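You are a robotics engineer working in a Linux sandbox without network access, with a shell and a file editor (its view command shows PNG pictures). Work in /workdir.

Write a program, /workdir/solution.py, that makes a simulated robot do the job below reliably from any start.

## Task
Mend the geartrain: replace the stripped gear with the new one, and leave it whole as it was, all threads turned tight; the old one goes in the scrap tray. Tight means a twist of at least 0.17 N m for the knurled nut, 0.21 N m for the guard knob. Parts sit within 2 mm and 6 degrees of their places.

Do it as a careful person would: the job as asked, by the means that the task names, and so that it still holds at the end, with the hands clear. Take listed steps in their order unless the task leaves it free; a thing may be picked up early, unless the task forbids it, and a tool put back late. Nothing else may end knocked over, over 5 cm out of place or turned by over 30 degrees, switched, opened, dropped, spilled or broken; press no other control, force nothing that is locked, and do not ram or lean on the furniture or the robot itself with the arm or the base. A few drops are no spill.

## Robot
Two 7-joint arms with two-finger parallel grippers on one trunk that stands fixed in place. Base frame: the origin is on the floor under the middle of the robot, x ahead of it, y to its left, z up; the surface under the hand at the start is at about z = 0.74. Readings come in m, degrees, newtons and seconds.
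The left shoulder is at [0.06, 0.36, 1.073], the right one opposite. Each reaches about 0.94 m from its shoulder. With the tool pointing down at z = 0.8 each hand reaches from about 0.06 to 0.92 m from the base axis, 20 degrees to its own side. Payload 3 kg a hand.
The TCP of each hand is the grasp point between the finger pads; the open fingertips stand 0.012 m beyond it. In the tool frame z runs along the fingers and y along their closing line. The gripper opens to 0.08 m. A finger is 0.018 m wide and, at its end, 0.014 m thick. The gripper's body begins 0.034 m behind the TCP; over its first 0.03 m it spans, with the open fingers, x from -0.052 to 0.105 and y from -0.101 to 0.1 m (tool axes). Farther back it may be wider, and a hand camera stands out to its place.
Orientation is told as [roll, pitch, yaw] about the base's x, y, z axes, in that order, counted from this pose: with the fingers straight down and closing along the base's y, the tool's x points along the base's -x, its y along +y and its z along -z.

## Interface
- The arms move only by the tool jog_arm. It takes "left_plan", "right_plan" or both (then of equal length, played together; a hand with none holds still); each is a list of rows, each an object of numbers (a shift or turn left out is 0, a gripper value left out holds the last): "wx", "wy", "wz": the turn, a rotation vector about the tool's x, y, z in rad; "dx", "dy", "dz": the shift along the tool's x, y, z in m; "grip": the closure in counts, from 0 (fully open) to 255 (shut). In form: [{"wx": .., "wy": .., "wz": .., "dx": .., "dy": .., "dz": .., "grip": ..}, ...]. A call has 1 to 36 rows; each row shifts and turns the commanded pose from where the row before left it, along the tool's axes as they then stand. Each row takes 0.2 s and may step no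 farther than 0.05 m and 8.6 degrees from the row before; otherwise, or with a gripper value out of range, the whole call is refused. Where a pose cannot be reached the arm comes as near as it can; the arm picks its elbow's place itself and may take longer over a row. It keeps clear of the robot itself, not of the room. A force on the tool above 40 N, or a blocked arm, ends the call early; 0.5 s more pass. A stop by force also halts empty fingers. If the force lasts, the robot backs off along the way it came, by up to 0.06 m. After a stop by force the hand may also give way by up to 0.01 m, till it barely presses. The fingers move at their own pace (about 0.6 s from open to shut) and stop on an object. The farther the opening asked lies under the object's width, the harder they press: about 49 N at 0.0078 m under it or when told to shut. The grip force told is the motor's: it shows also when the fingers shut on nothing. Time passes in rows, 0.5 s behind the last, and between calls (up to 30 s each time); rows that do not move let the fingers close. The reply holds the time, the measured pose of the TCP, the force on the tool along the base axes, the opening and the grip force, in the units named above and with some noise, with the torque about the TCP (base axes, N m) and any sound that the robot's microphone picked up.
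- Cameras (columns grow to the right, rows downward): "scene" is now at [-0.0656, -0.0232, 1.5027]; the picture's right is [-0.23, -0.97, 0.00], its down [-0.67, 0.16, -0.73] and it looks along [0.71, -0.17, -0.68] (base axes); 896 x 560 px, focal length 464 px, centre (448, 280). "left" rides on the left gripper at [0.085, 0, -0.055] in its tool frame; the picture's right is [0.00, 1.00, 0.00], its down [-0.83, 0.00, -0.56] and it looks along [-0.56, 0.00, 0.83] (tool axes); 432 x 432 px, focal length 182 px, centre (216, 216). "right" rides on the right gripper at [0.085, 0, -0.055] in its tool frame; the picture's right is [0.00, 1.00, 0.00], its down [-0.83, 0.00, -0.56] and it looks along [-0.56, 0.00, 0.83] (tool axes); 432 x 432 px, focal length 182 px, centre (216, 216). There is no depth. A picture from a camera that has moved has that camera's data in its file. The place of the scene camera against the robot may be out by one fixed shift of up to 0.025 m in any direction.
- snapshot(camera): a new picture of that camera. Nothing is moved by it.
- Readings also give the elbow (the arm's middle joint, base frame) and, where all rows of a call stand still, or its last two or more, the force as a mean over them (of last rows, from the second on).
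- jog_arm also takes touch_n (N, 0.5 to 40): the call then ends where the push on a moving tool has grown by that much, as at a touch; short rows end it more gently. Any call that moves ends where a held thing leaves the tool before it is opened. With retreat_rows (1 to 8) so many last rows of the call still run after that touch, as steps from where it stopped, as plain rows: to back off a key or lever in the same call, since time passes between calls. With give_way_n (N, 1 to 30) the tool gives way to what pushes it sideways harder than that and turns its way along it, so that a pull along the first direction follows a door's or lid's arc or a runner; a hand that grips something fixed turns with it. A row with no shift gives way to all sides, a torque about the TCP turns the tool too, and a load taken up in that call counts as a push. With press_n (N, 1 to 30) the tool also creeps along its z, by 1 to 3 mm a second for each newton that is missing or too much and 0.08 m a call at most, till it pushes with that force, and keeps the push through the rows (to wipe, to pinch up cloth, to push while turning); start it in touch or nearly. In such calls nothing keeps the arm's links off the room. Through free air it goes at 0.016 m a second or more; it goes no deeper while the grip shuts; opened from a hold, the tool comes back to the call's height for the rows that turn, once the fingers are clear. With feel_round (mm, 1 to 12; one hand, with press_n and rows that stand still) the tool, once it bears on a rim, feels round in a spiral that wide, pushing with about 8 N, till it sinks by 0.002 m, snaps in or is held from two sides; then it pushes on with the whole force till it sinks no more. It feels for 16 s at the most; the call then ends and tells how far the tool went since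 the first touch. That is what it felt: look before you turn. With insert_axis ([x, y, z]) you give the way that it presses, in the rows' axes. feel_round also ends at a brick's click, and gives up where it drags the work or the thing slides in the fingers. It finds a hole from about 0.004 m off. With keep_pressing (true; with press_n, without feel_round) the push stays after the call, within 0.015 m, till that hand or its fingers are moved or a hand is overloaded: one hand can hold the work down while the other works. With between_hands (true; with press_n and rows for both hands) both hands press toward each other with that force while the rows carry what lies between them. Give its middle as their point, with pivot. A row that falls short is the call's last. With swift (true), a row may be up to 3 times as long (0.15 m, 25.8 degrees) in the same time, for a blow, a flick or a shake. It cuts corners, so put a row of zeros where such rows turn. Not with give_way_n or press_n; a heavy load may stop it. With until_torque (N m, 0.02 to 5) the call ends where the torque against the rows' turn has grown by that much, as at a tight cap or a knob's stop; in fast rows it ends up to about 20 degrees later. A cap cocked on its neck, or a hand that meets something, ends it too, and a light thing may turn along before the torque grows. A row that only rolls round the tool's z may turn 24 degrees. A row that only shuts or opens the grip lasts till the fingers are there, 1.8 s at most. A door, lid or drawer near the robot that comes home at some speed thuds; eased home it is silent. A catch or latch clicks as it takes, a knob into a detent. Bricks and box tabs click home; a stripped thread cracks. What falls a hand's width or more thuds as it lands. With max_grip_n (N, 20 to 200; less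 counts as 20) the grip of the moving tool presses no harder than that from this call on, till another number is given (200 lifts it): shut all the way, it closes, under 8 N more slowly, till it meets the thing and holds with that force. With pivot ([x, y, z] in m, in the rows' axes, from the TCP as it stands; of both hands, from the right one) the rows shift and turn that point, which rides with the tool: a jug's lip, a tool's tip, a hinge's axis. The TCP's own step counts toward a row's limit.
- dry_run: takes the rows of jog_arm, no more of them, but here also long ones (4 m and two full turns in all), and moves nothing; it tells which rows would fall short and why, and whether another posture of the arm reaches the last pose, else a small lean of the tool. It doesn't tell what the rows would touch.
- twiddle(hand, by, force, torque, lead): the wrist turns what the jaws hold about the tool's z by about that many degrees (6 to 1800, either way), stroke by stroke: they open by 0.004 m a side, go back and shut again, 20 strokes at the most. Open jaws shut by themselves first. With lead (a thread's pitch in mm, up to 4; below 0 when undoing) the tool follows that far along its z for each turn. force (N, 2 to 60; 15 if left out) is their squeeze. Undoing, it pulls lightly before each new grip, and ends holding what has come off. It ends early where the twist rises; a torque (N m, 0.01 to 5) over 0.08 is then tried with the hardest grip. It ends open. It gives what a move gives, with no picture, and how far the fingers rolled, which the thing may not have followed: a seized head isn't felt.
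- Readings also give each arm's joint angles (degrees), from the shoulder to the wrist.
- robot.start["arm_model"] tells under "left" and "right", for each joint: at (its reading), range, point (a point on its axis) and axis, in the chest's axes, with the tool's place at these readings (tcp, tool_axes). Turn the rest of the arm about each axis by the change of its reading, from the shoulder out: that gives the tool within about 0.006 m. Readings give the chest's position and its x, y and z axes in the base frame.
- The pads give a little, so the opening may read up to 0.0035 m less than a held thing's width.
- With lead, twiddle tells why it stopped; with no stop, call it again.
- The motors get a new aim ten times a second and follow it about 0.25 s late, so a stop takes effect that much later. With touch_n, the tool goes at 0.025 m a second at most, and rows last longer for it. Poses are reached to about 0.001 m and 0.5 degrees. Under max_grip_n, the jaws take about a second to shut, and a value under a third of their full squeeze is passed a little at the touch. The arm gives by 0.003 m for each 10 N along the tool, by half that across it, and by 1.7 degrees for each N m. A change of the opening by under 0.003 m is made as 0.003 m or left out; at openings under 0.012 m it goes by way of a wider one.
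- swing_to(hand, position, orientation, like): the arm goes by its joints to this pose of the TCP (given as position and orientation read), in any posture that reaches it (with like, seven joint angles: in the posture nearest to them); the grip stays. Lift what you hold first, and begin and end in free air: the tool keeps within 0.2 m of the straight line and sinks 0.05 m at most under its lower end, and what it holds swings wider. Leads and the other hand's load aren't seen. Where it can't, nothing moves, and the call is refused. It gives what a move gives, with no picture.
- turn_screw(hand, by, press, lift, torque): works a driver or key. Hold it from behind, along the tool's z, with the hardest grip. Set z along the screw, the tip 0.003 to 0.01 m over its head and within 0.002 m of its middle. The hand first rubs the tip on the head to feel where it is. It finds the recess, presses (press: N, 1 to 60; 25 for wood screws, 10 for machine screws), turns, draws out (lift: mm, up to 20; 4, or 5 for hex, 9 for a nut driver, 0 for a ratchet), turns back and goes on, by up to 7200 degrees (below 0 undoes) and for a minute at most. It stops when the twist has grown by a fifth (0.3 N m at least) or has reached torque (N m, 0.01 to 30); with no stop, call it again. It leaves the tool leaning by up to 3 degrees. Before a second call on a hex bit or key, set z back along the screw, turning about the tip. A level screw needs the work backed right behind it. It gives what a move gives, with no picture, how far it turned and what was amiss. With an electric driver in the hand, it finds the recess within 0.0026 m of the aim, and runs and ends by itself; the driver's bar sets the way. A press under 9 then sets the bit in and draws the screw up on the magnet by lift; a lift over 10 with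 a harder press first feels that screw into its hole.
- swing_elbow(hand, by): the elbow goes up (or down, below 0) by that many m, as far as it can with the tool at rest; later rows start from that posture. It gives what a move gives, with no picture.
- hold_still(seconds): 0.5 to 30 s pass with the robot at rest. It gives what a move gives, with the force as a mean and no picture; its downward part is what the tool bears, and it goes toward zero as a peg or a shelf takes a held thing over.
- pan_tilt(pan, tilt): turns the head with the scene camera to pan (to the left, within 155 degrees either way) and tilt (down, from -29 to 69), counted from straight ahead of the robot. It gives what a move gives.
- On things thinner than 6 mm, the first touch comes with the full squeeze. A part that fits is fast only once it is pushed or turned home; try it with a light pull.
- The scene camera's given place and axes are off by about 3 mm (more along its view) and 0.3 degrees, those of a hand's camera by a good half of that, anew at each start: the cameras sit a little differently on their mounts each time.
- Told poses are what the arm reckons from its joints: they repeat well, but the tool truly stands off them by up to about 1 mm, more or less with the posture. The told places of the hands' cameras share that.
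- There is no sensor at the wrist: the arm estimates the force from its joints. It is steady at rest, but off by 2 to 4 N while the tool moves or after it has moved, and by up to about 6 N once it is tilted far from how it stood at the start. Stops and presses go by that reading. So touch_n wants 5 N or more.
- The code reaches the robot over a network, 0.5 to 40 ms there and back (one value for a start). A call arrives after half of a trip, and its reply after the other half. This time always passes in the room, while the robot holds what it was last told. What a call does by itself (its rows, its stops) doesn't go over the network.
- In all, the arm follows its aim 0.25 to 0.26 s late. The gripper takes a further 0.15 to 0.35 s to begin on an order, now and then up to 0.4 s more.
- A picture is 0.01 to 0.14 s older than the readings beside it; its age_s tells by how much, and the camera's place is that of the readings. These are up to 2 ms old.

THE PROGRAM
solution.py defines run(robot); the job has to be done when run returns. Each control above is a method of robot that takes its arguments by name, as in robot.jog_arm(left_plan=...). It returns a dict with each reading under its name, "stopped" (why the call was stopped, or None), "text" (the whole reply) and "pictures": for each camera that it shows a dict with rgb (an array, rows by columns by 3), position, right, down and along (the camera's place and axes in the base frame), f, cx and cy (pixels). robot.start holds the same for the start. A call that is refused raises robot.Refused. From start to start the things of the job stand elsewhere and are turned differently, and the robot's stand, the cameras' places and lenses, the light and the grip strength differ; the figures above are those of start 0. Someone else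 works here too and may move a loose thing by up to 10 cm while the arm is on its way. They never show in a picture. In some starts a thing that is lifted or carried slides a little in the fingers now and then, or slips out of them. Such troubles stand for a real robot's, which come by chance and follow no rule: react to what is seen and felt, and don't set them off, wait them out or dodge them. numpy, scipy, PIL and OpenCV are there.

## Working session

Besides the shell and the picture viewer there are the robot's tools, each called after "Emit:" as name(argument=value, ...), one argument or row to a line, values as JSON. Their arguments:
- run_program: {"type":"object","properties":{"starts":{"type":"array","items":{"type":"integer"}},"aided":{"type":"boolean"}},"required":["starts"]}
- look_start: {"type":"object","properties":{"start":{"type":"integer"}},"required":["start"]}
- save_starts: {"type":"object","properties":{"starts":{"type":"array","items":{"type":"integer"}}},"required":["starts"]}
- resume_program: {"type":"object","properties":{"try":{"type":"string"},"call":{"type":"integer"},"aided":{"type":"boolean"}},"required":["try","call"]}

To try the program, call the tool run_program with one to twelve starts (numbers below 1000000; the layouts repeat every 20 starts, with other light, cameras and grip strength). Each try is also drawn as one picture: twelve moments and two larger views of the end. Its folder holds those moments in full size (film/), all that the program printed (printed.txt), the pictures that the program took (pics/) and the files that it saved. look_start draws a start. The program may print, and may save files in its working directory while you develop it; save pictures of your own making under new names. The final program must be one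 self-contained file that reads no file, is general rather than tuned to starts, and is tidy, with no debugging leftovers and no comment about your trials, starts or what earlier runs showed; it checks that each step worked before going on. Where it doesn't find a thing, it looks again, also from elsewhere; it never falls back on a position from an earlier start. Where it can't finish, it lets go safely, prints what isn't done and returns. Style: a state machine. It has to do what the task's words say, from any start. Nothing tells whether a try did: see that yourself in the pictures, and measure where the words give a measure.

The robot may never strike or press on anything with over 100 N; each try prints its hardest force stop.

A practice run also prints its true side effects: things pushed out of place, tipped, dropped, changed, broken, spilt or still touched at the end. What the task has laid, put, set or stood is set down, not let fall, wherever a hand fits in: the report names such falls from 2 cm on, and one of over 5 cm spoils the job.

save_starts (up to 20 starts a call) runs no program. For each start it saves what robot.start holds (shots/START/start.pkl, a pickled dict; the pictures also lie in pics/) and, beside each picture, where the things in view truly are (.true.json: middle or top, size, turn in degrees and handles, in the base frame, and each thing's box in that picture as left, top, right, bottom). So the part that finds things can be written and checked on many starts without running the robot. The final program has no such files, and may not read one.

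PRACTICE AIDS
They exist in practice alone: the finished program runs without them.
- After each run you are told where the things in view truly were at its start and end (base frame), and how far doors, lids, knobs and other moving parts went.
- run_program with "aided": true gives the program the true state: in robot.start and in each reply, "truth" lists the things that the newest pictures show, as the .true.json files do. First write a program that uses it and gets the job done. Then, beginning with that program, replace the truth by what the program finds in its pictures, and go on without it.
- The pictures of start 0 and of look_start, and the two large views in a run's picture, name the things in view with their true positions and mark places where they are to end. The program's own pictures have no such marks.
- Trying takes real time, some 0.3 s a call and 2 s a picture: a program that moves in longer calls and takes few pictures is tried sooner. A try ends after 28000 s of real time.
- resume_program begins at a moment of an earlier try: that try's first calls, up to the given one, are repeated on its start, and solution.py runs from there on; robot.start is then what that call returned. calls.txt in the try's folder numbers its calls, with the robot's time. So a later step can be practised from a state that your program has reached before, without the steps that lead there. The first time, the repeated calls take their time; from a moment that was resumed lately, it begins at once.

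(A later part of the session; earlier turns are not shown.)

```bash
cd /workdir && ls && cat aided1.py
```

```text
aided1.py
ex1.py
ex2.py
ex3.py
ex4.py
ex5.py
ex6.py
ex7.py
ids.py
lib0.py
lib1.py
mont.py
pics
runs
shots
solution.py
start0
view
import numpy as np, pickle
from scipy.spatial.transform import Rotation as Rot
R0=np.diag([-1.,1,-1])
def rot(yaw,lean=(0,0,0)): return Rot.from_rotvec(lean).as_matrix()@Rot.from_euler('z',yaw,degrees=True).as_matrix()@R0
def cnt(w): return float(np.clip(255*(1-w/0.08),0,255))
LOG=open('log.txt','w')
def log(*a): print(*a,file=LOG,flush=True)
class Lost(Exception): pass
class Arm:
    def __init__(s,robot,hand):
        s.r=robot; s.h=hand; s.last=robot.start; s.yaw=0.; s.lean=np.zeros(3); s.sync(); s.k=0; s.held=None
    p=property(lambda s:np.array(s.last[s.h+'_position']))
    R=property(lambda s:Rot.from_euler('xyz',s.last[s.h+'_orientation'],degrees=True).as_matrix()@R0)
    F=property(lambda s:np.array(s.last[s.h+'_wrist_force']))
    T=property(lambda s:s.last[s.h+'_ft_torque'][2])
    w=property(lambda s:s.last[s.h+'_gripper_width'])
    def show(s,tag=''):
        l=s.last;h=s.h
        ex=[x for x in l['text'].split('\n') if not x.startswith(('left','right','time','chest','head','stopped'))]
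        log(tag,'t',l['time'],'p',l[h+'_position'],'e',np.round((s.p-s.cp)*1e3,1).tolist(),'o',l[h+'_orientation'],'F',l[h+'_wrist_force'],'Tz',s.T,'w',s.w,'g',l[h+'_grip_force'],l['stopped'] or '',ex or '')
    def sync(s,a=1.):
        if a==1: s.cp=s.p; s.cR=s.R
        else:
            s.cp=s.cp+a*(s.p-s.cp); s.cR=s.cR@Rot.from_rotvec(a*0.5*Rot.from_matrix(s.cR.T@s.R).as_rotvec()).as_matrix()
        y=s.last[s.h+'_orientation'][2]
        if a==1: s.yaw+=(y-s.yaw+180)%360-180
    def jog(s,rows,tag='',free=False,**k):
        s.last=s.r.jog_arm(**{s.h+'_plan':rows},**k)
        for r in rows:
            s.cp=s.cp+s.cR@np.array([r.get(a,0) for a in('dx','dy','dz')])
            s.cR=s.cR@Rot.from_rotvec([r.get(a,0) for a in('wx','wy','wz')]).as_matrix()
            s.yaw-=np.degrees(r.get('wz',0))
        s.show(tag)
        if s.last['stopped']: s.sync()
        elif 'press_n' in k: s.cp[2]=s.p[2]-0.0003*k['press_n']
        elif free: s.sync(0.5)
        if s.held and (s.w<s.held[1]-0.004): 
            s.snap('lost'); s.snap('lost','scene'); raise Lost(s.held[0]+' '+str(s.last['stopped'])+' at '+str(s.p))
        return s.last
    def rows(s,p,yaw=None,step=0.04,grip=None,lean=(0,0,0)):
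        yaw=s.yaw if yaw is None else yaw
        d=np.array(p)-s.cp
        l0=Rot.from_matrix(s.cR@rot(s.yaw).T).as_rotvec(); l1=np.array(lean)
        n=int(max(1,np.ceil(np.linalg.norm(d)/step),np.ceil((abs(yaw-s.yaw)+np.degrees(np.linalg.norm(l1-l0)))/8)))
        out=[];Ri=s.cR
        for i in range(n):
            f=(i+1)/n; Rn=rot(s.yaw+(yaw-s.yaw)*f,l0+(l1-l0)*f)
            t=Ri.T@d/n; w=Rot.from_matrix(Ri.T@Rn).as_rotvec(); Ri=Rn
            row={k:float(v) for k,v in zip(('dx','dy','dz','wx','wy','wz'),[*t,*w])}
            if grip is not None: row['grip']=cnt(grip)
            out.append(row)
        return out
    def move(s,p,yaw=None,step=0.04,grip=None,lean=(0,0,0),tag='move',free=True,**k):
        rows=s.rows(p,yaw,step,grip,lean)
        for i in range(0,len(rows),36):
            s.jog(rows[i:i+36],tag,free,**k)
            if s.last['stopped']: break
        return s.last
    def grip(s,w,**k):
        if w>0: s.held=None
        return s.jog([{'grip':cnt(w)}],'grip',**k)
    def roll(s,deg,dz=0):
        n=int(np.ceil(abs(deg)/22.5)); return [{'wz':float(np.radians(deg/n)),'dz':float(dz/n)}]*n
    def snap(s,name,cam=None):
        cam=cam or s.h; s.k+=1
        r=s.r.snapshot(camera=cam); s.truth=r['truth']
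        pickle.dump(dict(pic=r['pictures'][cam],truth=r.get('truth'),p=s.p,R=s.R,w=s.w,held=s.held),open('%03d_%s.pkl'%(s.k,name),'wb'))
        return r
    def true(s,name,near):
        t=[x for x in s.truth if x['name']==name and 'centre' in x]
        if not t: log('   TRUE none',name); return None
        t=min(t,key=lambda x:np.linalg.norm(np.array(x['centre'])[:len(near)]-near))
        log('   TRUE',name,t['centre'],t['yaw'],t['tilt'],'in hand',np.round(s.R.T@(t['centre']-s.p)*1e3,1).tolist()); return t
SPEC={'guard knob':(0.03,0.015),'knurled nut':(0.023,0.014),'thrust collar':(0.024,0.0135),'new gear':(0.026,0.025),'stripped gear':(0.026,0.025),'gear guard':(0.015,0.02)}
Z=0.74; HIGH=0.875
def inhand(A,name,tag):
    A.snap(tag); t=A.true(name,A.p)
    if t:
        d=A.R.T@(t['centre']-A.p); d=np.r_[d*1e3,t['tilt']]
        if tag.startswith('ref'): A.ref=d
        elif np.abs(d-A.ref).max()>1.8: print('SLID',name,tag,np.round(d-A.ref,1),'t',A.last['time']); A.ref=d
    return t
def take(A,name,xy,z,yaw):
    dia,h=SPEC[name]
    A.move([*xy,HIGH],yaw,grip=dia+(0.012 if z>0.75 else 0.026))
    if z<0.75:
        for zz in (0.83,z+h+0.03):
            A.move([*xy,zz]); A.snap('look_'+name.split()[1]); t=A.true(name,xy)
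            if t is None: A.snap('s','scene'); t=A.true(name,xy)
            if np.linalg.norm(t['centre'][:2]-np.array(xy))>0.004:
                print('MOVED',name,xy,t['centre'],'t',A.last['time']); A.move([*xy,HIGH]); return take(A,name,np.array(t['centre'][:2]),z,yaw)
            xy=np.array(t['centre'][:2])
    else:
        A.move([*xy,z+h+0.03]); A.snap('look_'+name.split()[1])
    A.move([*xy,z+h],step=0.01); A.grip(0); A.held=(name,A.w)
    if A.w<dia-0.005: A.snap('miss'); print('MISS',name); A.grip(0.05); A.move([*xy,HIGH]); A.snap('miss'); return take(A,name,np.array(A.true(name,xy)['centre'][:2]),z,yaw)
    inhand(A,name,'ref_'+name.split()[1])
def lift(A,name,slow=0.0):
    if slow: A.move(A.cp+[0,0,slow],step=0.004,free=False)
    A.move([*A.cp[:2],max(A.cp[2]+0.005,0.84+SPEC[name][1])],step=0.02); inhand(A,name,'up')
def lay(A,name,xy,yaw,z=Z,lean=(0,0,0)):
    dia,h=SPEC[name]
    A.move([*xy,A.cp[2]],yaw,lean=lean); A.move([*xy,z+h+0.012],lean=lean); inhand(A,name,'low')
    A.move([*xy,z+h-0.008],step=0.002,touch_n=6,lean=lean,tag='lay'); A.grip(dia+0.02); A.move(A.cp+[0,0,0.03],lean=lean); A.snap('laid_'+name.split()[1]); A.true(name,xy); A.move([*xy,HIGH],lean=lean)
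def span(xy):
    az=np.degrees(np.arctan2(xy[1]+0.36,xy[0]-0.06)); return az-80,az+140
def unscrew(A,name,xy,z):
    dia,h=SPEC[name]; lo,hi=span(xy)
    A.move([*xy,HIGH],lo,grip=dia+0.012); A.move([*xy,z+h+0.03]); A.snap('pre_'+name.split()[1]); A.move([*xy,z+h],step=0.01)
    lead=0.00125*(hi-lo)/360
    for j in range(16):
        A.jog([{'grip':255}]+A.roll(-(hi-lo),-lead),'undo%d'%j)
        if j>=8:
            z0=A.p[2]; A.jog([{'dz':-0.00175}]*2+[{}],'pull')
            if A.p[2]>z0+0.0015: break
            A.jog([{'dz':0.0035}])
        A.jog([{'grip':cnt(dia+0.01)}]+A.roll(hi-lo),'back',free=True)
        A.move([*xy,z+h+lead*(j+1)],lo,free=False) if np.linalg.norm(A.cp-[*xy,z+h+lead*(j+1)])>0.0007 else None
    A.held=(name,A.w); A.sync(); inhand(A,name,'ref_off')
def seat(A,name,xy,top,z,yaw):
    dia,h=SPEC[name]
    A.move([*xy,A.cp[2]],yaw); A.move([*xy,top+h+0.008]); t=inhand(A,name,'over_'+name.split()[1])
    if t: 
        h=A.p[2]-t['foot_top_z'][0]
    for k in range(5):
        A.move([*A.cp[:2],z+h-0.004] if k else [*xy,z+h-0.004],step=0.002,touch_n=7,tag='sink',free=False)
        if A.p[2]<z+h+0.0012: break
        if name=='new gear' and A.p[2]<z+h+0.013: A.jog([{'wz':np.radians(2)}]*4+[{'wz':-np.radians(2)}]*8+[{'wz':np.radians(2)}]*4,'wiggle',press_n=5)
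        else: A.jog([{}]*2,'feel',press_n=9,feel_round=4)
        if A.p[2]<z+h+0.0012: break
    log('seated after',k,'gap',A.p[2]-z-h); inhand(A,name,'seated')
def release(A,name,xy):
    A.grip(SPEC[name][0]+0.012); A.sync(); A.move(A.cp+[0,0,0.03]); A.snap('done_'+name.split()[1]); t=A.true(name,xy); A.move([*A.cp[:2],HIGH])
def screw(A,name,xy,z):
    dia,h=SPEC[name]; lo,hi=span(xy); lead=0.00125*(hi-lo)/360
    seat(A,name,xy,z+0.011,z+0.0075,hi)
    for k in range(3):
        A.jog(A.roll(A.yaw-lo),'start',press_n=6); z0=A.p[2]
        A.jog([{'dz':-0.0017}]*3+[{}],'pull')
        ok=A.p[2]<z0+0.0012; A.jog([{'dz':0.0033}]); 
        if ok: break
        print('not engaged',name); A.move([*xy,A.cp[2]+0.005],hi); A.jog([{}]*2,'feel',press_n=9,feel_round=4)
    A.held=None
    for j in range(13):
        A.jog([{'grip':cnt(dia+0.01)}],'open'); A.jog(A.roll(A.yaw-hi),'back'); A.sync(1. if j==0 else 0.5)
        z0=max(z+h,z+h+0.0075-lead*(j+1)); z1=max(z+h,z0-lead)
        if np.linalg.norm(A.cp-[*xy,z0])>0.0007: A.move([*xy,z0],hi,free=False)
        if j>=7: A.snap('turn_'+name.split()[1]); A.true(name,xy)
        A.jog([{'grip':255}]+A.roll(hi-lo,z0-z1),'stroke%d'%j)
        if j==10: break
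    for j in range(3): A.jog([{'wz':np.radians(3)}]+[{}],'more')
    release(A,name,xy)
def run(robot):
    try: job(robot)
    except Lost as e: print('LOST',e)
def job(robot):
    B=Arm(robot,'left'); B.move([0.42,0.42,1.12])
    A=Arm(robot,'right'); A.last=B.last; A.snap('scene','scene')
    G=np.array(A.true('gear guard',[0,0])['centre'][:2]); P=lambda u,v:G+[-v,u]
    A.move([*P(-0.06,0.08),1.0],0); A.snap('overview'); new=np.array(A.true('new gear',G)['centre'][:2]); tray=A.true('scrap tray',G)
    A.move([*G,0.93],0); A.snap('cal')
    for y in (-60,20,100,180): A.move([*G,0.885],y); A.snap('cal')
    obs=[(new,0.028)]
    def spot(u0,v0,half):
        best=None
        for u in np.arange(-0.25,0.2,0.01):
            for v in ((0.165,) if half else (0.095,0.12,0.15,0.17)):
                pts=[P(u+d,v) for d in np.linspace(-half,half,7 if half else 1)]
                if all(np.linalg.norm((q-o)*[1.3,1])>r+0.045 for q in pts for o,r in obs):
                    c=np.hypot(u-u0,v-v0)
                    if best is None or c<best[0]: best=(c,P(u,v),pts)
        obs.extend((q,0.029 if half else 0.015) for q in best[2]); return best[1]
    sg=spot(0,0.165,0.09); sR=spot(-0.13,0.095,0); sL=spot(0.11,0.095,0); sn=spot(-0.04,0.095,0); sc=spot(0.03,0.095,0)
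    A.move([*sR,HIGH],0,grip=0.0); A.move([*sR,0.762]); A.move([*sR,0.745],step=0.002,touch_n=6,tag='table'); A.move([*sR,HIGH])
    M=P(0.008,0)
    for k,s in ((P(-0.096,0),sR),(P(0.096,0),sL)):
        unscrew(A,'guard knob',k,0.82); lift(A,'guard knob'); lay(A,'guard knob',s,0)
    take(A,'gear guard',G,0.815,90); lift(A,'gear guard',0.02); lay(A,'gear guard',sg,90)
    unscrew(A,'knurled nut',M,0.79); lift(A,'knurled nut'); lay(A,'knurled nut',sn,0)
    take(A,'thrust collar',M,0.782,50); lift(A,'thrust collar',0.02); lay(A,'thrust collar',sc,0)
    T=np.array(tray['centre'][:2]); A.move([*(T-[0.04,0.06]),0.93],30); A.snap('tray'); t=A.true('scrap tray',T)
    if t and np.linalg.norm(t['centre'][:2]-T)>0.004: print('MOVED tray',T,t['centre']); T=np.array(t['centre'][:2])
    take(A,'stripped gear',M,0.76,50); lift(A,'stripped gear',0.028)
    d=T-[0.06,-0.36]; r=np.linalg.norm(d); d/=r; T=T-0.01*d; a=max(0,r-0.01-0.775)/0.21
    lay(A,'stripped gear',T,40 if np.linalg.norm(T-P(0.096,0))<0.13 else 10,0.744,lean=(a*d[1],-a*d[0],0))
    A.move([*M,HIGH],0); A.move([*(M+[0.02,0]),0.85]); A.snap('mesh'); A.move([*M,HIGH],0)
    dn=new-P(-0.096,0)
    y=0 if np.linalg.norm(dn)>0.14 or abs(dn[0])>0.075 else (-30 if dn[0]<0 else 30)
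    take(A,'new gear',new,Z,y); ph=A.true('new gear',A.p)['yaw']; lift(A,'new gear')
    y2=y+(-90-ph); y2=(y2-50+6.923)%13.846-6.923+50
    seat(A,'new gear',M,0.80,0.76,y2); release(A,'new gear',M)
    take(A,'thrust collar',sc,Z,0); lift(A,'thrust collar'); seat(A,'thrust collar',M,0.80,0.782,50); release(A,'thrust collar',M)
    take(A,'knurled nut',sn,Z,0); lift(A,'knurled nut'); screw(A,'knurled nut',M,0.79)
    take(A,'gear guard',sg,Z,90); lift(A,'gear guard'); seat(A,'gear guard',G,0.83,0.815,90); release(A,'gear guard',G)
    for k,s in ((P(-0.096,0),sR),(P(0.096,0),sL)):
        take(A,'guard knob',s,Z,0); lift(A,'guard knob'); screw(A,'guard knob',k,0.82)
    A.move([*P(0,0.03),0.95],0); A.snap('end'); print('END')
```

```bash
cd /workdir && ls runs && ls runs/009_start1 | head -80 && for s in 1 2 3 5 6 7 9 10 13 15; do echo == $s; grep -n -i "force" runs/009_start$s/log.txt | cut -c1-260 | head -8; done
```

```text
002_start0
003_start0
004_start0
004_start13
005_start0
006_start0
007_start0
008_start0
008_start1
008_start2
008_start3
008_start4
008_start5
009_start1
009_start10
009_start13
009_start15
009_start2
009_start3
009_start5
009_start6
009_start7
009_start9
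001_scene.pkl
002_overview.pkl
003_cal.pkl
004_cal.pkl
005_cal.pkl
006_cal.pkl
007_cal.pkl
008_pre_knob.pkl
009_ref_off.pkl
010_up.pkl
011_low.pkl
012_laid_knob.pkl
013_pre_knob.pkl
014_ref_off.pkl
015_up.pkl
016_low.pkl
017_laid_knob.pkl
018_look_guard.pkl
019_ref_guard.pkl
020_up.pkl
021_low.pkl
022_laid_guard.pkl
023_pre_nut.pkl
024_ref_off.pkl
025_up.pkl
026_low.pkl
027_laid_nut.pkl
028_look_collar.pkl
029_ref_collar.pkl
030_up.pkl
031_low.pkl
032_laid_collar.pkl
033_tray.pkl
034_look_gear.pkl
035_ref_gear.pkl
036_up.pkl
037_low.pkl
038_laid_gear.pkl
039_mesh.pkl
040_look_gear.pkl
041_look_gear.pkl
042_ref_gear.pkl
043_up.pkl
044_over_gear.pkl
045_seated.pkl
046_done_gear.pkl
047_look_collar.pkl
048_look_collar.pkl
049_ref_collar.pkl
050_up.pkl
051_over_collar.pkl
052_seated.pkl
053_done_collar.pkl
054_look_nut.pkl
055_look_nut.pkl
056_ref_nut.pkl
057_up.pkl
058_over_nut.pkl
059_seated.pkl
060_turn_nut.pkl
061_turn_nut.pkl
062_turn_nut.pkl
063_turn_nut.pkl
064_done_nut.pkl
065_look_guard.pkl
066_look_guard.pkl
067_look_guard.pkl
068_ref_guard.pkl
069_up.pkl
070_over_guard.pkl
071_seated.pkl
072_done_guard.pkl
073_look_knob.pkl
074_look_knob.pkl
075_ref_knob.pkl
076_up.pkl
077_over_knob.pkl
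078_seated.pkl
079_turn_knob.pkl
080_turn_knob.pkl
== 1
13:table t 22.9 p [0.5198, -0.1604, 0.7522] e [-0.2, -0.4, 7.2] o [0.1, 0.1, -0.2] F [0.1, 1.2, -0.8] Tz 0.13 w 0.0 g 33.8 stopped in row 8 (right hand): the force on the tool changed by as much as was asked; the commanded pose now lies on the row's line, as f
49:lay t 101.7 p [0.5199, -0.1595, 0.7553] e [-0.1, 0.5, 8.3] o [0.2, 0.3, 0.1] F [0.1, -0.5, 0.0] Tz 0.11 w 0.0287 g 46.8 stopped in row 10 (right hand): the force on the tool changed by as much as was asked; the commanded pose now lies on the row's line, as 
89:lay t 183.1 p [0.5209, 0.0803, 0.7554] e [0.9, 0.3, 8.4] o [-0.2, -0.4, 0.0] F [0.7, 0.4, -0.4] Tz 0.01 w 0.0291 g 47.3 stopped in row 9 (right hand): the force on the tool changed by as much as was asked; the commanded pose now lies on the row's line, as f
105:lay t 199.8 p [0.4503, -0.029, 0.76] e [0.3, 1.0, 8.0] o [0.1, -0.3, 89.9] F [-1.2, -0.6, -0.5] Tz -0.02 w 0.0137 g 47.3 stopped in row 10 (right hand): the force on the tool changed by as much as was asked; the commanded pose now lies on the row's line, a
143:lay t 282.5 p [0.5196, -0.07, 0.7542] e [-0.4, -0.0, 8.2] o [0.0, 0.2, -0.3] F [0.9, 0.6, 0.5] Tz 0.06 w 0.0219 g 47.2 stopped in row 9 (right hand): the force on the tool changed by as much as was asked; the commanded pose now lies on the row's line, as f
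159:lay t 298.9 p [0.5207, -0.0006, 0.7529] e [0.7, -0.6, 7.4] o [0.0, -0.1, -0.4] F [-0.8, 0.3, 0.5] Tz -0.04 w 0.0228 g 46.8 stopped in row 9 (right hand): the force on the tool changed by as much as was asked; the commanded pose now lies on the row's line, 
177:lay t 317.1 p [0.6128, 0.2226, 0.7712] e [-0.3, -0.1, 10.2] o [4.5, -6.2, 9.8] F [-1.3, 1.7, -2.9] Tz -0.03 w 0.0253 g 46.8 stopped in row 8 (right hand): the force on the tool changed by as much as was asked; the commanded pose now lies on the row's line,
199:sink t 340.5 p [0.615, -0.0219, 0.7843] e [-0.0, 0.1, 3.7] o [-0.1, 0.0, 44.6] F [-0.9, 1.6, -0.7] Tz 0.02 w 0.0255 g 46.7 stopped in row 27 (right hand): the force on the tool changed by as much as was asked; the commanded pose now lies on the row's line,
== 2
13:table t 24.2 p [0.6201, -0.3103, 0.7526] e [0.1, -0.3, 7.6] o [-0.1, -0.1, -0.2] F [1.2, -0.6, 0.2] Tz 0.19 w 0.01 g 0.1 stopped in row 7 (right hand): the force on the tool passed its limit at 40 N (the readings are from after the stop); the commanded pose
48:lay t 104.0 p [0.6198, -0.3097, 0.7557] e [-0.2, 0.3, 8.7] o [0.0, -0.1, -0.3] F [1.5, 0.1, 0.5] Tz 0.09 w 0.0285 g 46.3 stopped in row 9 (right hand): the force on the tool changed by as much as was asked; the commanded pose now lies on the row's line, as 
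86:lay t 185.7 p [0.6199, -0.0696, 0.756] e [-0.1, 0.4, 9.0] o [-0.1, 0.0, 0.0] F [1.5, -0.3, -0.1] Tz 0.07 w 0.0289 g 46.4 stopped in row 9 (right hand): the force on the tool changed by as much as was asked; the commanded pose now lies on the row's line, as 
102:lay t 201.8 p [0.551, -0.32, 0.7603] e [1.0, 0.0, 8.3] o [0.0, 0.1, 90.1] F [1.2, -0.3, -0.9] Tz 0.07 w 0.0137 g 45.6 stopped in row 8 (right hand): the force on the tool changed by as much as was asked; the commanded pose now lies on the row's line, as fa
142:lay t 287.0 p [0.6202, -0.2195, 0.7538] e [0.2, 0.5, 7.8] o [-0.2, 0.1, -0.2] F [0.5, -0.4, 0.5] Tz 0.1 w 0.0215 g 46.7 stopped in row 10 (right hand): the force on the tool changed by as much as was asked; the commanded pose now lies on the row's line, as
158:lay t 303.3 p [0.5659, -0.08, 0.7532] e [0.9, -0.0, 7.7] o [-0.1, 0.0, -0.3] F [0.6, 0.7, 0.0] Tz 0.09 w 0.0229 g 45.5 stopped in row 9 (right hand): the force on the tool changed by as much as was asked; the commanded pose now lies on the row's line, as f
176:lay t 321.7 p [0.7118, 0.0748, 0.7688] e [0.1, 0.3, 7.8] o [0.7, -2.0, 10.0] F [0.7, 0.0, 1.2] Tz 0.08 w 0.0252 g 46.1 stopped in row 10 (right hand): the force on the tool changed by as much as was asked; the commanded pose now lies on the row's line, as 
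198:sink t 345.3 p [0.7155, -0.1715, 0.7847] e [0.5, 0.5, 3.6] o [0.0, 0.1, 51.5] F [1.3, -0.4, 0.7] Tz 0.11 w 0.0252 g 45.9 stopped in row 26 (right hand): the force on the tool changed by as much as was asked; the commanded pose now lies on the row's line, a
== 3
13:table t 24.4 p [0.57, -0.2097, 0.7523] e [-0.0, 0.3, 7.3] o [-0.1, 0.1, -0.2] F [1.4, -1.7, 2.0] Tz 0.15 w 0.0 g 28.7 stopped in row 8 (right hand): the force on the tool changed by as much as was asked; the commanded pose now lies on the row's line, as far
48:lay t 103.6 p [0.57, -0.2105, 0.7559] e [0.0, -0.5, 8.9] o [0.3, 0.1, 0.2] F [1.5, 1.4, 1.7] Tz 0.22 w 0.0289 g 37.1 stopped in row 9 (right hand): the force on the tool changed by as much as was asked; the commanded pose now lies on the row's line, as far 
86:lay t 185.3 p [0.5703, 0.0305, 0.7555] e [0.3, 0.5, 8.5] o [0.3, 0.2, 0.1] F [2.3, 0.0, 0.6] Tz 0.17 w 0.0291 g 37.4 stopped in row 10 (right hand): the force on the tool changed by as much as was asked; the commanded pose now lies on the row's line, as far
102:lay t 202.3 p [0.5002, -0.0792, 0.7599] e [0.2, 0.8, 7.9] o [0.0, -0.1, 90.5] F [1.9, -1.1, 1.6] Tz 0.25 w 0.0138 g 37.1 stopped in row 9 (right hand): the force on the tool changed by as much as was asked; the commanded pose now lies on the row's line, as
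141:lay t 286.4 p [0.5697, -0.1202, 0.7538] e [-0.3, -0.2, 7.8] o [0.1, -0.3, -0.1] F [0.4, 0.6, 2.9] Tz 0.32 w 0.0218 g 37.0 stopped in row 9 (right hand): the force on the tool changed by as much as was asked; the commanded pose now lies on the row's line, a
157:lay t 303.6 p [0.5711, -0.0502, 0.7529] e [1.1, -0.2, 7.4] o [-0.1, 0.1, -0.1] F [-0.4, 0.4, 0.8] Tz 0.16 w 0.0229 g 36.9 stopped in row 10 (right hand): the force on the tool changed by as much as was asked; the commanded pose now lies on the row's line, 
175:lay t 322.3 p [0.7005, 0.0965, 0.7688] e [0.6, 0.3, 7.8] o [0.1, -2.9, 39.8] F [0.4, 1.1, 0.9] Tz 0.21 w 0.0252 g 36.8 stopped in row 10 (right hand): the force on the tool changed by as much as was asked; the commanded pose now lies on the row's line, as 
207:sink t 352.6 p [0.6648, -0.0716, 0.8061] e [-0.2, 0.4, 25.3] o [0.0, -0.2, 51.7] F [2.6, 0.3, 0.7] Tz 0.08 w 0.0255 g 36.8 stopped in row 16 (right hand): the force on the tool changed by as much as was asked; the commanded pose now lies on the row's line,
== 5
13:table t 25.0 p [0.6202, -0.3096, 0.7522] e [0.2, 0.4, 7.2] o [-0.1, 0.1, -0.3] F [1.0, 2.5, -0.1] Tz 0.07 w 0.0 g 30.4 stopped in row 8 (right hand): the force on the tool changed by as much as was asked; the commanded pose now lies on the row's line, as fa
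49:lay t 106.1 p [0.6196, -0.3098, 0.7557] e [-0.4, 0.2, 8.7] o [0.1, 0.1, 0.0] F [1.9, 3.4, 0.1] Tz 0.13 w 0.029 g 39.5 stopped in row 8 (right hand): the force on the tool changed by as much as was asked; the commanded pose now lies on the row's line, as far
88:lay t 186.9 p [0.6196, -0.0694, 0.7551] e [-0.4, 0.6, 8.1] o [-0.2, 0.2, -0.3] F [0.0, 3.4, 0.8] Tz 0.28 w 0.0287 g 39.1 stopped in row 9 (right hand): the force on the tool changed by as much as was asked; the commanded pose now lies on the row's line, as 
104:lay t 203.3 p [0.5504, -0.1791, 0.7604] e [0.4, 0.9, 8.4] o [0.0, 0.0, 89.9] F [-0.3, 1.6, -0.4] Tz -0.06 w 0.0136 g 38.8 stopped in row 9 (right hand): the force on the tool changed by as much as was asked; the commanded pose now lies on the row's line, a
142:lay t 289.1 p [0.6208, -0.2206, 0.7533] e [0.8, -0.6, 7.3] o [0.0, 0.2, 0.0] F [-1.9, 3.2, 0.3] Tz 0.05 w 0.0215 g 39.4 stopped in row 9 (right hand): the force on the tool changed by as much as was asked; the commanded pose now lies on the row's line, as 
158:lay t 305.5 p [0.62, -0.1496, 0.7525] e [0.0, 0.4, 7.0] o [0.1, 0.0, 0.5] F [-1.0, 1.6, 1.0] Tz -0.17 w 0.0229 g 39.1 stopped in row 10 (right hand): the force on the tool changed by as much as was asked; the commanded pose now lies on the row's line, as f
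176:lay t 324.1 p [0.7115, 0.0739, 0.7688] e [-0.2, -0.6, 7.8] o [0.7, -1.9, 10.5] F [0.7, 3.0, -2.2] Tz 0.02 w 0.0252 g 38.9 stopped in row 10 (right hand): the force on the tool changed by as much as was asked; the commanded pose now lies on the row's line, 
189:move t 335.4 p [0.7346, -0.3599, 0.7786] e [-0.4, -0.9, 13.6] o [0.2, -0.1, 30.1] F [-2.0, 1.4, -0.1] Tz 0.01 w 0.0522 g 0.0 stopped in row 3 (right hand): the force on the tool passed its limit at 40 N (the readings are from after the stop); the commanded
== 6
13:table t 23.7 p [0.5703, -0.3105, 0.7529] e [0.3, -0.5, 7.9] o [-0.2, 0.1, 0.1] F [-0.7, 0.8, 0.3] Tz 0.3 w 0.0 g 37.3 stopped in row 7 (right hand): the force on the tool changed by as much as was asked; the commanded pose now lies on the row's line, as far
49:lay t 103.6 p [0.57, -0.3099, 0.7556] e [0.0, 0.1, 8.6] o [-0.1, 0.3, 0.1] F [-0.7, 0.1, 0.8] Tz 0.21 w 0.0286 g 49.9 stopped in row 9 (right hand): the force on the tool changed by as much as was asked; the commanded pose now lies on the row's line, as far
88:lay t 183.3 p [0.5706, -0.0698, 0.7557] e [0.6, 0.2, 8.7] o [0.0, -0.2, -0.2] F [-1.4, -1.7, 0.7] Tz 0.28 w 0.0286 g 49.6 stopped in row 9 (right hand): the force on the tool changed by as much as was asked; the commanded pose now lies on the row's line, as
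104:lay t 201.5 p [0.4991, -0.1806, 0.7598] e [-0.9, -0.6, 7.8] o [0.0, 0.1, 90.0] F [0.1, 0.7, 2.1] Tz 0.16 w 0.0136 g 50.0 stopped in row 10 (right hand): the force on the tool changed by as much as was asked; the commanded pose now lies on the row's line, a
142:lay t 284.1 p [0.5696, -0.1494, 0.754] e [-0.4, 0.6, 8.0] o [0.0, 0.1, -0.2] F [-2.8, -2.1, 0.0] Tz 0.24 w 0.0216 g 50.4 stopped in row 9 (right hand): the force on the tool changed by as much as was asked; the commanded pose now lies on the row's line, as
158:lay t 300.3 p [0.5699, -0.01, 0.7536] e [-0.1, -0.0, 8.1] o [0.0, -0.1, 0.2] F [-0.1, -1.6, 0.1] Tz 0.17 w 0.0229 g 50.2 stopped in row 8 (right hand): the force on the tool changed by as much as was asked; the commanded pose now lies on the row's line, as
176:lay t 318.3 p [0.6619, 0.0742, 0.7696] e [0.0, 0.1, 8.6] o [-0.2, -0.1, 9.8] F [-0.8, 0.4, 1.5] Tz 0.36 w 0.0253 g 49.6 stopped in row 9 (right hand): the force on the tool changed by as much as was asked; the commanded pose now lies on the row's line, as 
198:sink t 337.7 p [0.6654, -0.1723, 0.8064] e [0.4, -0.3, 23.8] o [0.1, -0.2, 45.1] F [-1.5, -0.4, 0.4] Tz 0.0 w 0.0255 g 49.7 stopped in row 17 (right hand): the force on the tool changed by as much as was asked; the commanded pose now lies on the row's line
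== 7
13:table t 24.2 p [0.6199, -0.2602, 0.7523] e [-0.1, -0.2, 7.3] o [0.0, 0.0, -0.1] F [-0.2, 0.6, 0.3] Tz 0.08 w 0.0 g 30.8 stopped in row 8 (right hand): the force on the tool changed by as much as was asked; the commanded pose now lies on the row's line, as f
49:lay t 106.1 p [0.6205, -0.2604, 0.7552] e [0.5, -0.4, 8.2] o [0.2, -0.2, 0.2] F [0.4, 0.6, 3.1] Tz 0.14 w 0.0287 g 41.4 stopped in row 9 (right hand): the force on the tool changed by as much as was asked; the commanded pose now lies on the row's line, as f
87:lay t 187.0 p [0.6206, -0.0194, 0.7554] e [0.6, 0.6, 8.4] o [0.1, 0.2, -0.1] F [-0.1, -0.8, 1.8] Tz 0.12 w 0.0287 g 42.0 stopped in row 9 (right hand): the force on the tool changed by as much as was asked; the commanded pose now lies on the row's line, as 
103:lay t 204.6 p [0.5506, -0.1291, 0.76] e [0.6, 0.9, 8.0] o [0.0, -0.2, 90.0] F [-1.5, -1.2, 5.6] Tz 0.36 w 0.0139 g 41.9 stopped in row 8 (right hand): the force on the tool changed by as much as was asked; the commanded pose now lies on the row's line, as 
141:lay t 290.2 p [0.619, -0.1693, 0.7539] e [-1.0, 0.7, 7.9] o [-0.3, 0.1, 0.1] F [0.6, 0.9, 1.3] Tz 0.11 w 0.0215 g 42.1 stopped in row 8 (right hand): the force on the tool changed by as much as was asked; the commanded pose now lies on the row's line, as f
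157:lay t 306.9 p [0.6202, -0.0989, 0.7531] e [0.2, 1.1, 7.6] o [0.0, 0.1, 0.4] F [-0.9, -0.7, 1.8] Tz 0.13 w 0.0228 g 41.4 stopped in row 8 (right hand): the force on the tool changed by as much as was asked; the commanded pose now lies on the row's line, as 
175:lay t 327.3 p [0.7122, 0.1246, 0.7726] e [0.2, 0.6, 11.6] o [4.5, -9.0, 10.3] F [-0.6, -0.7, 0.8] Tz 0.05 w 0.0254 g 41.6 stopped in row 8 (right hand): the force on the tool changed by as much as was asked; the commanded pose now lies on the row's line, a
== 9
13:table t 23.4 p [0.6198, -0.26, 0.7525] e [-0.2, -0.0, 7.5] o [0.0, -0.2, -0.1] F [0.2, -0.3, 0.4] Tz 0.12 w 0.0 g 27.9 stopped in row 8 (right hand): the force on the tool changed by as much as was asked; the commanded pose now lies on the row's line, as fa
47:lay t 99.5 p [0.6203, -0.2601, 0.7558] e [0.3, -0.1, 8.8] o [0.0, -0.2, -0.2] F [0.4, -0.5, 1.6] Tz 0.12 w 0.0286 g 37.8 stopped in row 9 (right hand): the force on the tool changed by as much as was asked; the commanded pose now lies on the row's line, as 
85:lay t 179.8 p [0.6195, -0.0195, 0.7552] e [-0.5, 0.5, 8.2] o [0.1, -0.1, 0.0] F [-0.2, 0.0, -0.3] Tz -0.08 w 0.0288 g 37.6 stopped in row 10 (right hand): the force on the tool changed by as much as was asked; the commanded pose now lies on the row's line, 
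101:lay t 196.0 p [0.5504, -0.1301, 0.7602] e [0.4, -0.1, 8.2] o [-0.1, -0.1, 90.4] F [-0.6, 0.6, -0.4] Tz 0.12 w 0.0136 g 38.3 stopped in row 8 (right hand): the force on the tool changed by as much as was asked; the commanded pose now lies on the row's line,
139:lay t 278.4 p [0.6202, -0.1709, 0.7546] e [0.2, -0.9, 8.6] o [-0.1, -0.1, -0.1] F [-0.8, 0.6, 0.5] Tz 0.04 w 0.0216 g 37.9 stopped in row 10 (right hand): the force on the tool changed by as much as was asked; the commanded pose now lies on the row's line,
155:lay t 294.8 p [0.6207, -0.0998, 0.7531] e [0.7, 0.2, 7.6] o [0.3, -0.1, -0.3] F [-0.2, 0.4, 0.5] Tz 0.08 w 0.0229 g 37.9 stopped in row 9 (right hand): the force on the tool changed by as much as was asked; the commanded pose now lies on the row's line, as
173:lay t 313.1 p [0.7114, 0.1246, 0.771] e [-0.6, 0.6, 10.0] o [4.6, -9.3, 9.8] F [0.0, 0.5, -1.0] Tz -0.17 w 0.0253 g 38.1 stopped in row 9 (right hand): the force on the tool changed by as much as was asked; the commanded pose now lies on the row's line, as
195:sink t 336.4 p [0.7154, -0.1216, 0.7856] e [0.4, 0.4, 3.6] o [0.0, 0.0, 42.8] F [-0.3, -0.1, 0.4] Tz 0.02 w 0.0253 g 38.3 stopped in row 26 (right hand): the force on the tool changed by as much as was asked; the commanded pose now lies on the row's line, 
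== 10
13:table t 24.2 p [0.5692, -0.2105, 0.753] e [-0.8, -0.5, 8.0] o [0.1, 0.0, -0.2] F [0.6, 1.2, 1.8] Tz 0.03 w 0.0 g 34.4 stopped in row 8 (right hand): the force on the tool changed by as much as was asked; the commanded pose now lies on the row's line, as far
49:lay t 102.1 p [0.5705, -0.21, 0.7551] e [0.5, 0.0, 8.1] o [-0.1, -0.1, -0.1] F [0.5, 0.3, 1.1] Tz 0.02 w 0.0288 g 48.0 stopped in row 10 (right hand): the force on the tool changed by as much as was asked; the commanded pose now lies on the row's line, as f
86:move t 182.0 p [0.57, 0.0292, 0.7808] e [0.0, -0.8, 13.8] o [0.1, 0.2, 0.0] F [0.0, -1.6, 4.8] Tz 0.1 w 0.0288 g 47.8 stopped in row 3 (right hand): the force on the tool passed its limit at 40 N (the readings are from after the stop); the commanded pose is
88:lay t 182.9 p [0.5697, 0.0299, 0.7808] e [-0.3, -0.1, 33.8] o [0.1, 0.2, -0.1] F [1.5, 0.2, 1.7] Tz -0.04 w 0.0288 g 48.4 stopped in row 2 (right hand): the force on the tool changed by as much as was asked; the commanded pose now lies on the row's line, as
104:lay t 199.4 p [0.4999, -0.08, 0.76] e [-0.1, -0.0, 8.0] o [-0.2, 0.1, 89.9] F [0.3, 0.6, 2.5] Tz -0.04 w 0.0138 g 47.6 stopped in row 9 (right hand): the force on the tool changed by as much as was asked; the commanded pose now lies on the row's line, as f
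143:lay t 281.7 p [0.5698, -0.1194, 0.7543] e [-0.2, 0.6, 8.3] o [0.0, -0.1, 0.0] F [0.2, 1.2, 1.5] Tz 0.15 w 0.0218 g 48.3 stopped in row 9 (right hand): the force on the tool changed by as much as was asked; the commanded pose now lies on the row's line, as 
159:lay t 297.8 p [0.5702, -0.0498, 0.7529] e [0.2, 0.2, 7.4] o [0.1, 0.1, 0.4] F [0.9, 1.2, 1.5] Tz 0.03 w 0.0227 g 47.8 stopped in row 9 (right hand): the force on the tool changed by as much as was asked; the commanded pose now lies on the row's line, as fa
177:lay t 315.4 p [0.6248, 0.0989, 0.7808] e [0.6, 1.2, 19.8] o [-0.6, 0.2, 40.6] F [0.7, 0.9, -1.6] Tz -0.04 w 0.025 g 47.7 stopped in row 3 (right hand): the force on the tool changed by as much as was asked; the commanded pose now lies on the row's line, as
== 13
13:table t 23.7 p [0.6201, -0.1604, 0.7523] e [0.1, -0.4, 7.3] o [-0.2, -0.1, -0.2] F [1.7, 0.2, -1.1] Tz 0.1 w 0.0 g 26.5 stopped in row 7 (right hand): the force on the tool changed by as much as was asked; the commanded pose now lies on the row's line, as f
48:lay t 103.8 p [0.6202, -0.16, 0.7553] e [0.2, -0.0, 8.3] o [0.1, -0.2, 0.0] F [1.0, 1.5, -2.7] Tz 0.03 w 0.0286 g 37.1 stopped in row 10 (right hand): the force on the tool changed by as much as was asked; the commanded pose now lies on the row's line, as f
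86:lay t 185.5 p [0.6203, 0.08, 0.7559] e [0.3, -0.0, 8.9] o [0.1, -0.1, -0.3] F [0.8, -1.5, -2.0] Tz 0.21 w 0.0291 g 37.3 stopped in row 9 (right hand): the force on the tool changed by as much as was asked; the commanded pose now lies on the row's line, as f
102:lay t 202.3 p [0.5507, -0.0298, 0.7605] e [0.7, 0.2, 8.5] o [0.0, -0.2, 90.2] F [2.0, -0.1, -3.9] Tz 0.19 w 0.0138 g 37.5 stopped in row 9 (right hand): the force on the tool changed by as much as was asked; the commanded pose now lies on the row's line, a
141:lay t 288.1 p [0.6199, -0.0694, 0.754] e [-0.1, 0.6, 8.0] o [0.0, 0.0, -0.4] F [0.1, -0.5, 0.1] Tz 0.12 w 0.0218 g 36.9 stopped in row 9 (right hand): the force on the tool changed by as much as was asked; the commanded pose now lies on the row's line, as 
157:lay t 304.6 p [0.6205, 0.0004, 0.753] e [0.5, 0.4, 7.5] o [0.0, -0.1, -0.2] F [2.1, -1.1, -1.9] Tz 0.18 w 0.0229 g 36.7 stopped in row 10 (right hand): the force on the tool changed by as much as was asked; the commanded pose now lies on the row's line, as
175:lay t 322.4 p [0.7026, 0.1565, 0.7681] e [0.4, -0.2, 7.1] o [-0.3, -13.3, 40.0] F [0.4, 0.0, -3.5] Tz 0.3 w 0.0252 g 37.6 stopped in row 10 (right hand): the force on the tool changed by as much as was asked; the commanded pose now lies on the row's line, 
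188:move t 333.1 p [0.7529, -0.2184, 0.79] e [0.9, -1.4, 25.0] o [1.0, -0.3, 30.5] F [0.8, -0.2, -1.5] Tz 0.25 w 0.0523 g 0.0 stopped in row 3 (right hand): the force on the tool passed its limit at 40 N (the readings are from after the stop); the commanded po
== 15
13:table t 25.2 p [0.6199, -0.2197, 0.7518] e [-0.1, 0.3, 6.8] o [0.0, 0.0, -0.2] F [0.7, -0.4, 1.2] Tz -0.02 w 0.0 g 32.7 stopped in row 8 (right hand): the force on the tool changed by as much as was asked; the commanded pose now lies on the row's line, as f
48:lay t 103.9 p [0.6195, -0.2196, 0.7558] e [-0.5, 0.4, 8.8] o [-0.2, 0.1, 0.2] F [0.5, 0.7, 0.4] Tz -0.03 w 0.0286 g 41.8 stopped in row 10 (right hand): the force on the tool changed by as much as was asked; the commanded pose now lies on the row's line, as
87:lay t 187.0 p [0.62, -0.0201, 0.7561] e [0.0, -0.1, 9.1] o [-0.2, 0.1, 0.2] F [0.6, -0.1, 1.5] Tz -0.11 w 0.0288 g 42.0 stopped in row 9 (right hand): the force on the tool changed by as much as was asked; the commanded pose now lies on the row's line, as f
103:lay t 203.6 p [0.5508, -0.1303, 0.7603] e [0.8, -0.3, 8.3] o [0.0, 0.0, 90.2] F [-1.1, 1.0, -0.9] Tz -0.12 w 0.0137 g 42.4 stopped in row 9 (right hand): the force on the tool changed by as much as was asked; the commanded pose now lies on the row's line, 
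142:lay t 288.1 p [0.6198, -0.1595, 0.7539] e [-0.2, 0.5, 7.9] o [0.2, 0.3, 0.0] F [-1.3, 2.5, 3.7] Tz 0.01 w 0.0216 g 42.5 stopped in row 9 (right hand): the force on the tool changed by as much as was asked; the commanded pose now lies on the row's line, as 
158:lay t 303.9 p [0.6197, -0.0995, 0.7534] e [-0.3, 0.5, 7.9] o [-0.2, 0.0, 0.1] F [-0.3, 0.9, 0.9] Tz 0.03 w 0.0228 g 41.8 stopped in row 8 (right hand): the force on the tool changed by as much as was asked; the commanded pose now lies on the row's line, as
176:lay t 322.6 p [0.7228, 0.0582, 0.769] e [0.3, 0.5, 8.0] o [-0.2, -2.2, 40.3] F [-0.1, 0.8, -0.8] Tz 0.01 w 0.0252 g 41.6 stopped in row 10 (right hand): the force on the tool changed by as much as was asked; the commanded pose now lies on the row's line, a
198:sink t 345.3 p [0.7151, -0.1215, 0.7845] e [0.1, 0.5, 3.4] o [-0.1, 0.1, 45.7] F [0.0, 1.3, -0.9] Tz 0.02 w 0.0252 g 42.2 stopped in row 26 (right hand): the force on the tool changed by as much as was asked; the commanded pose now lies on the row's line, 
```

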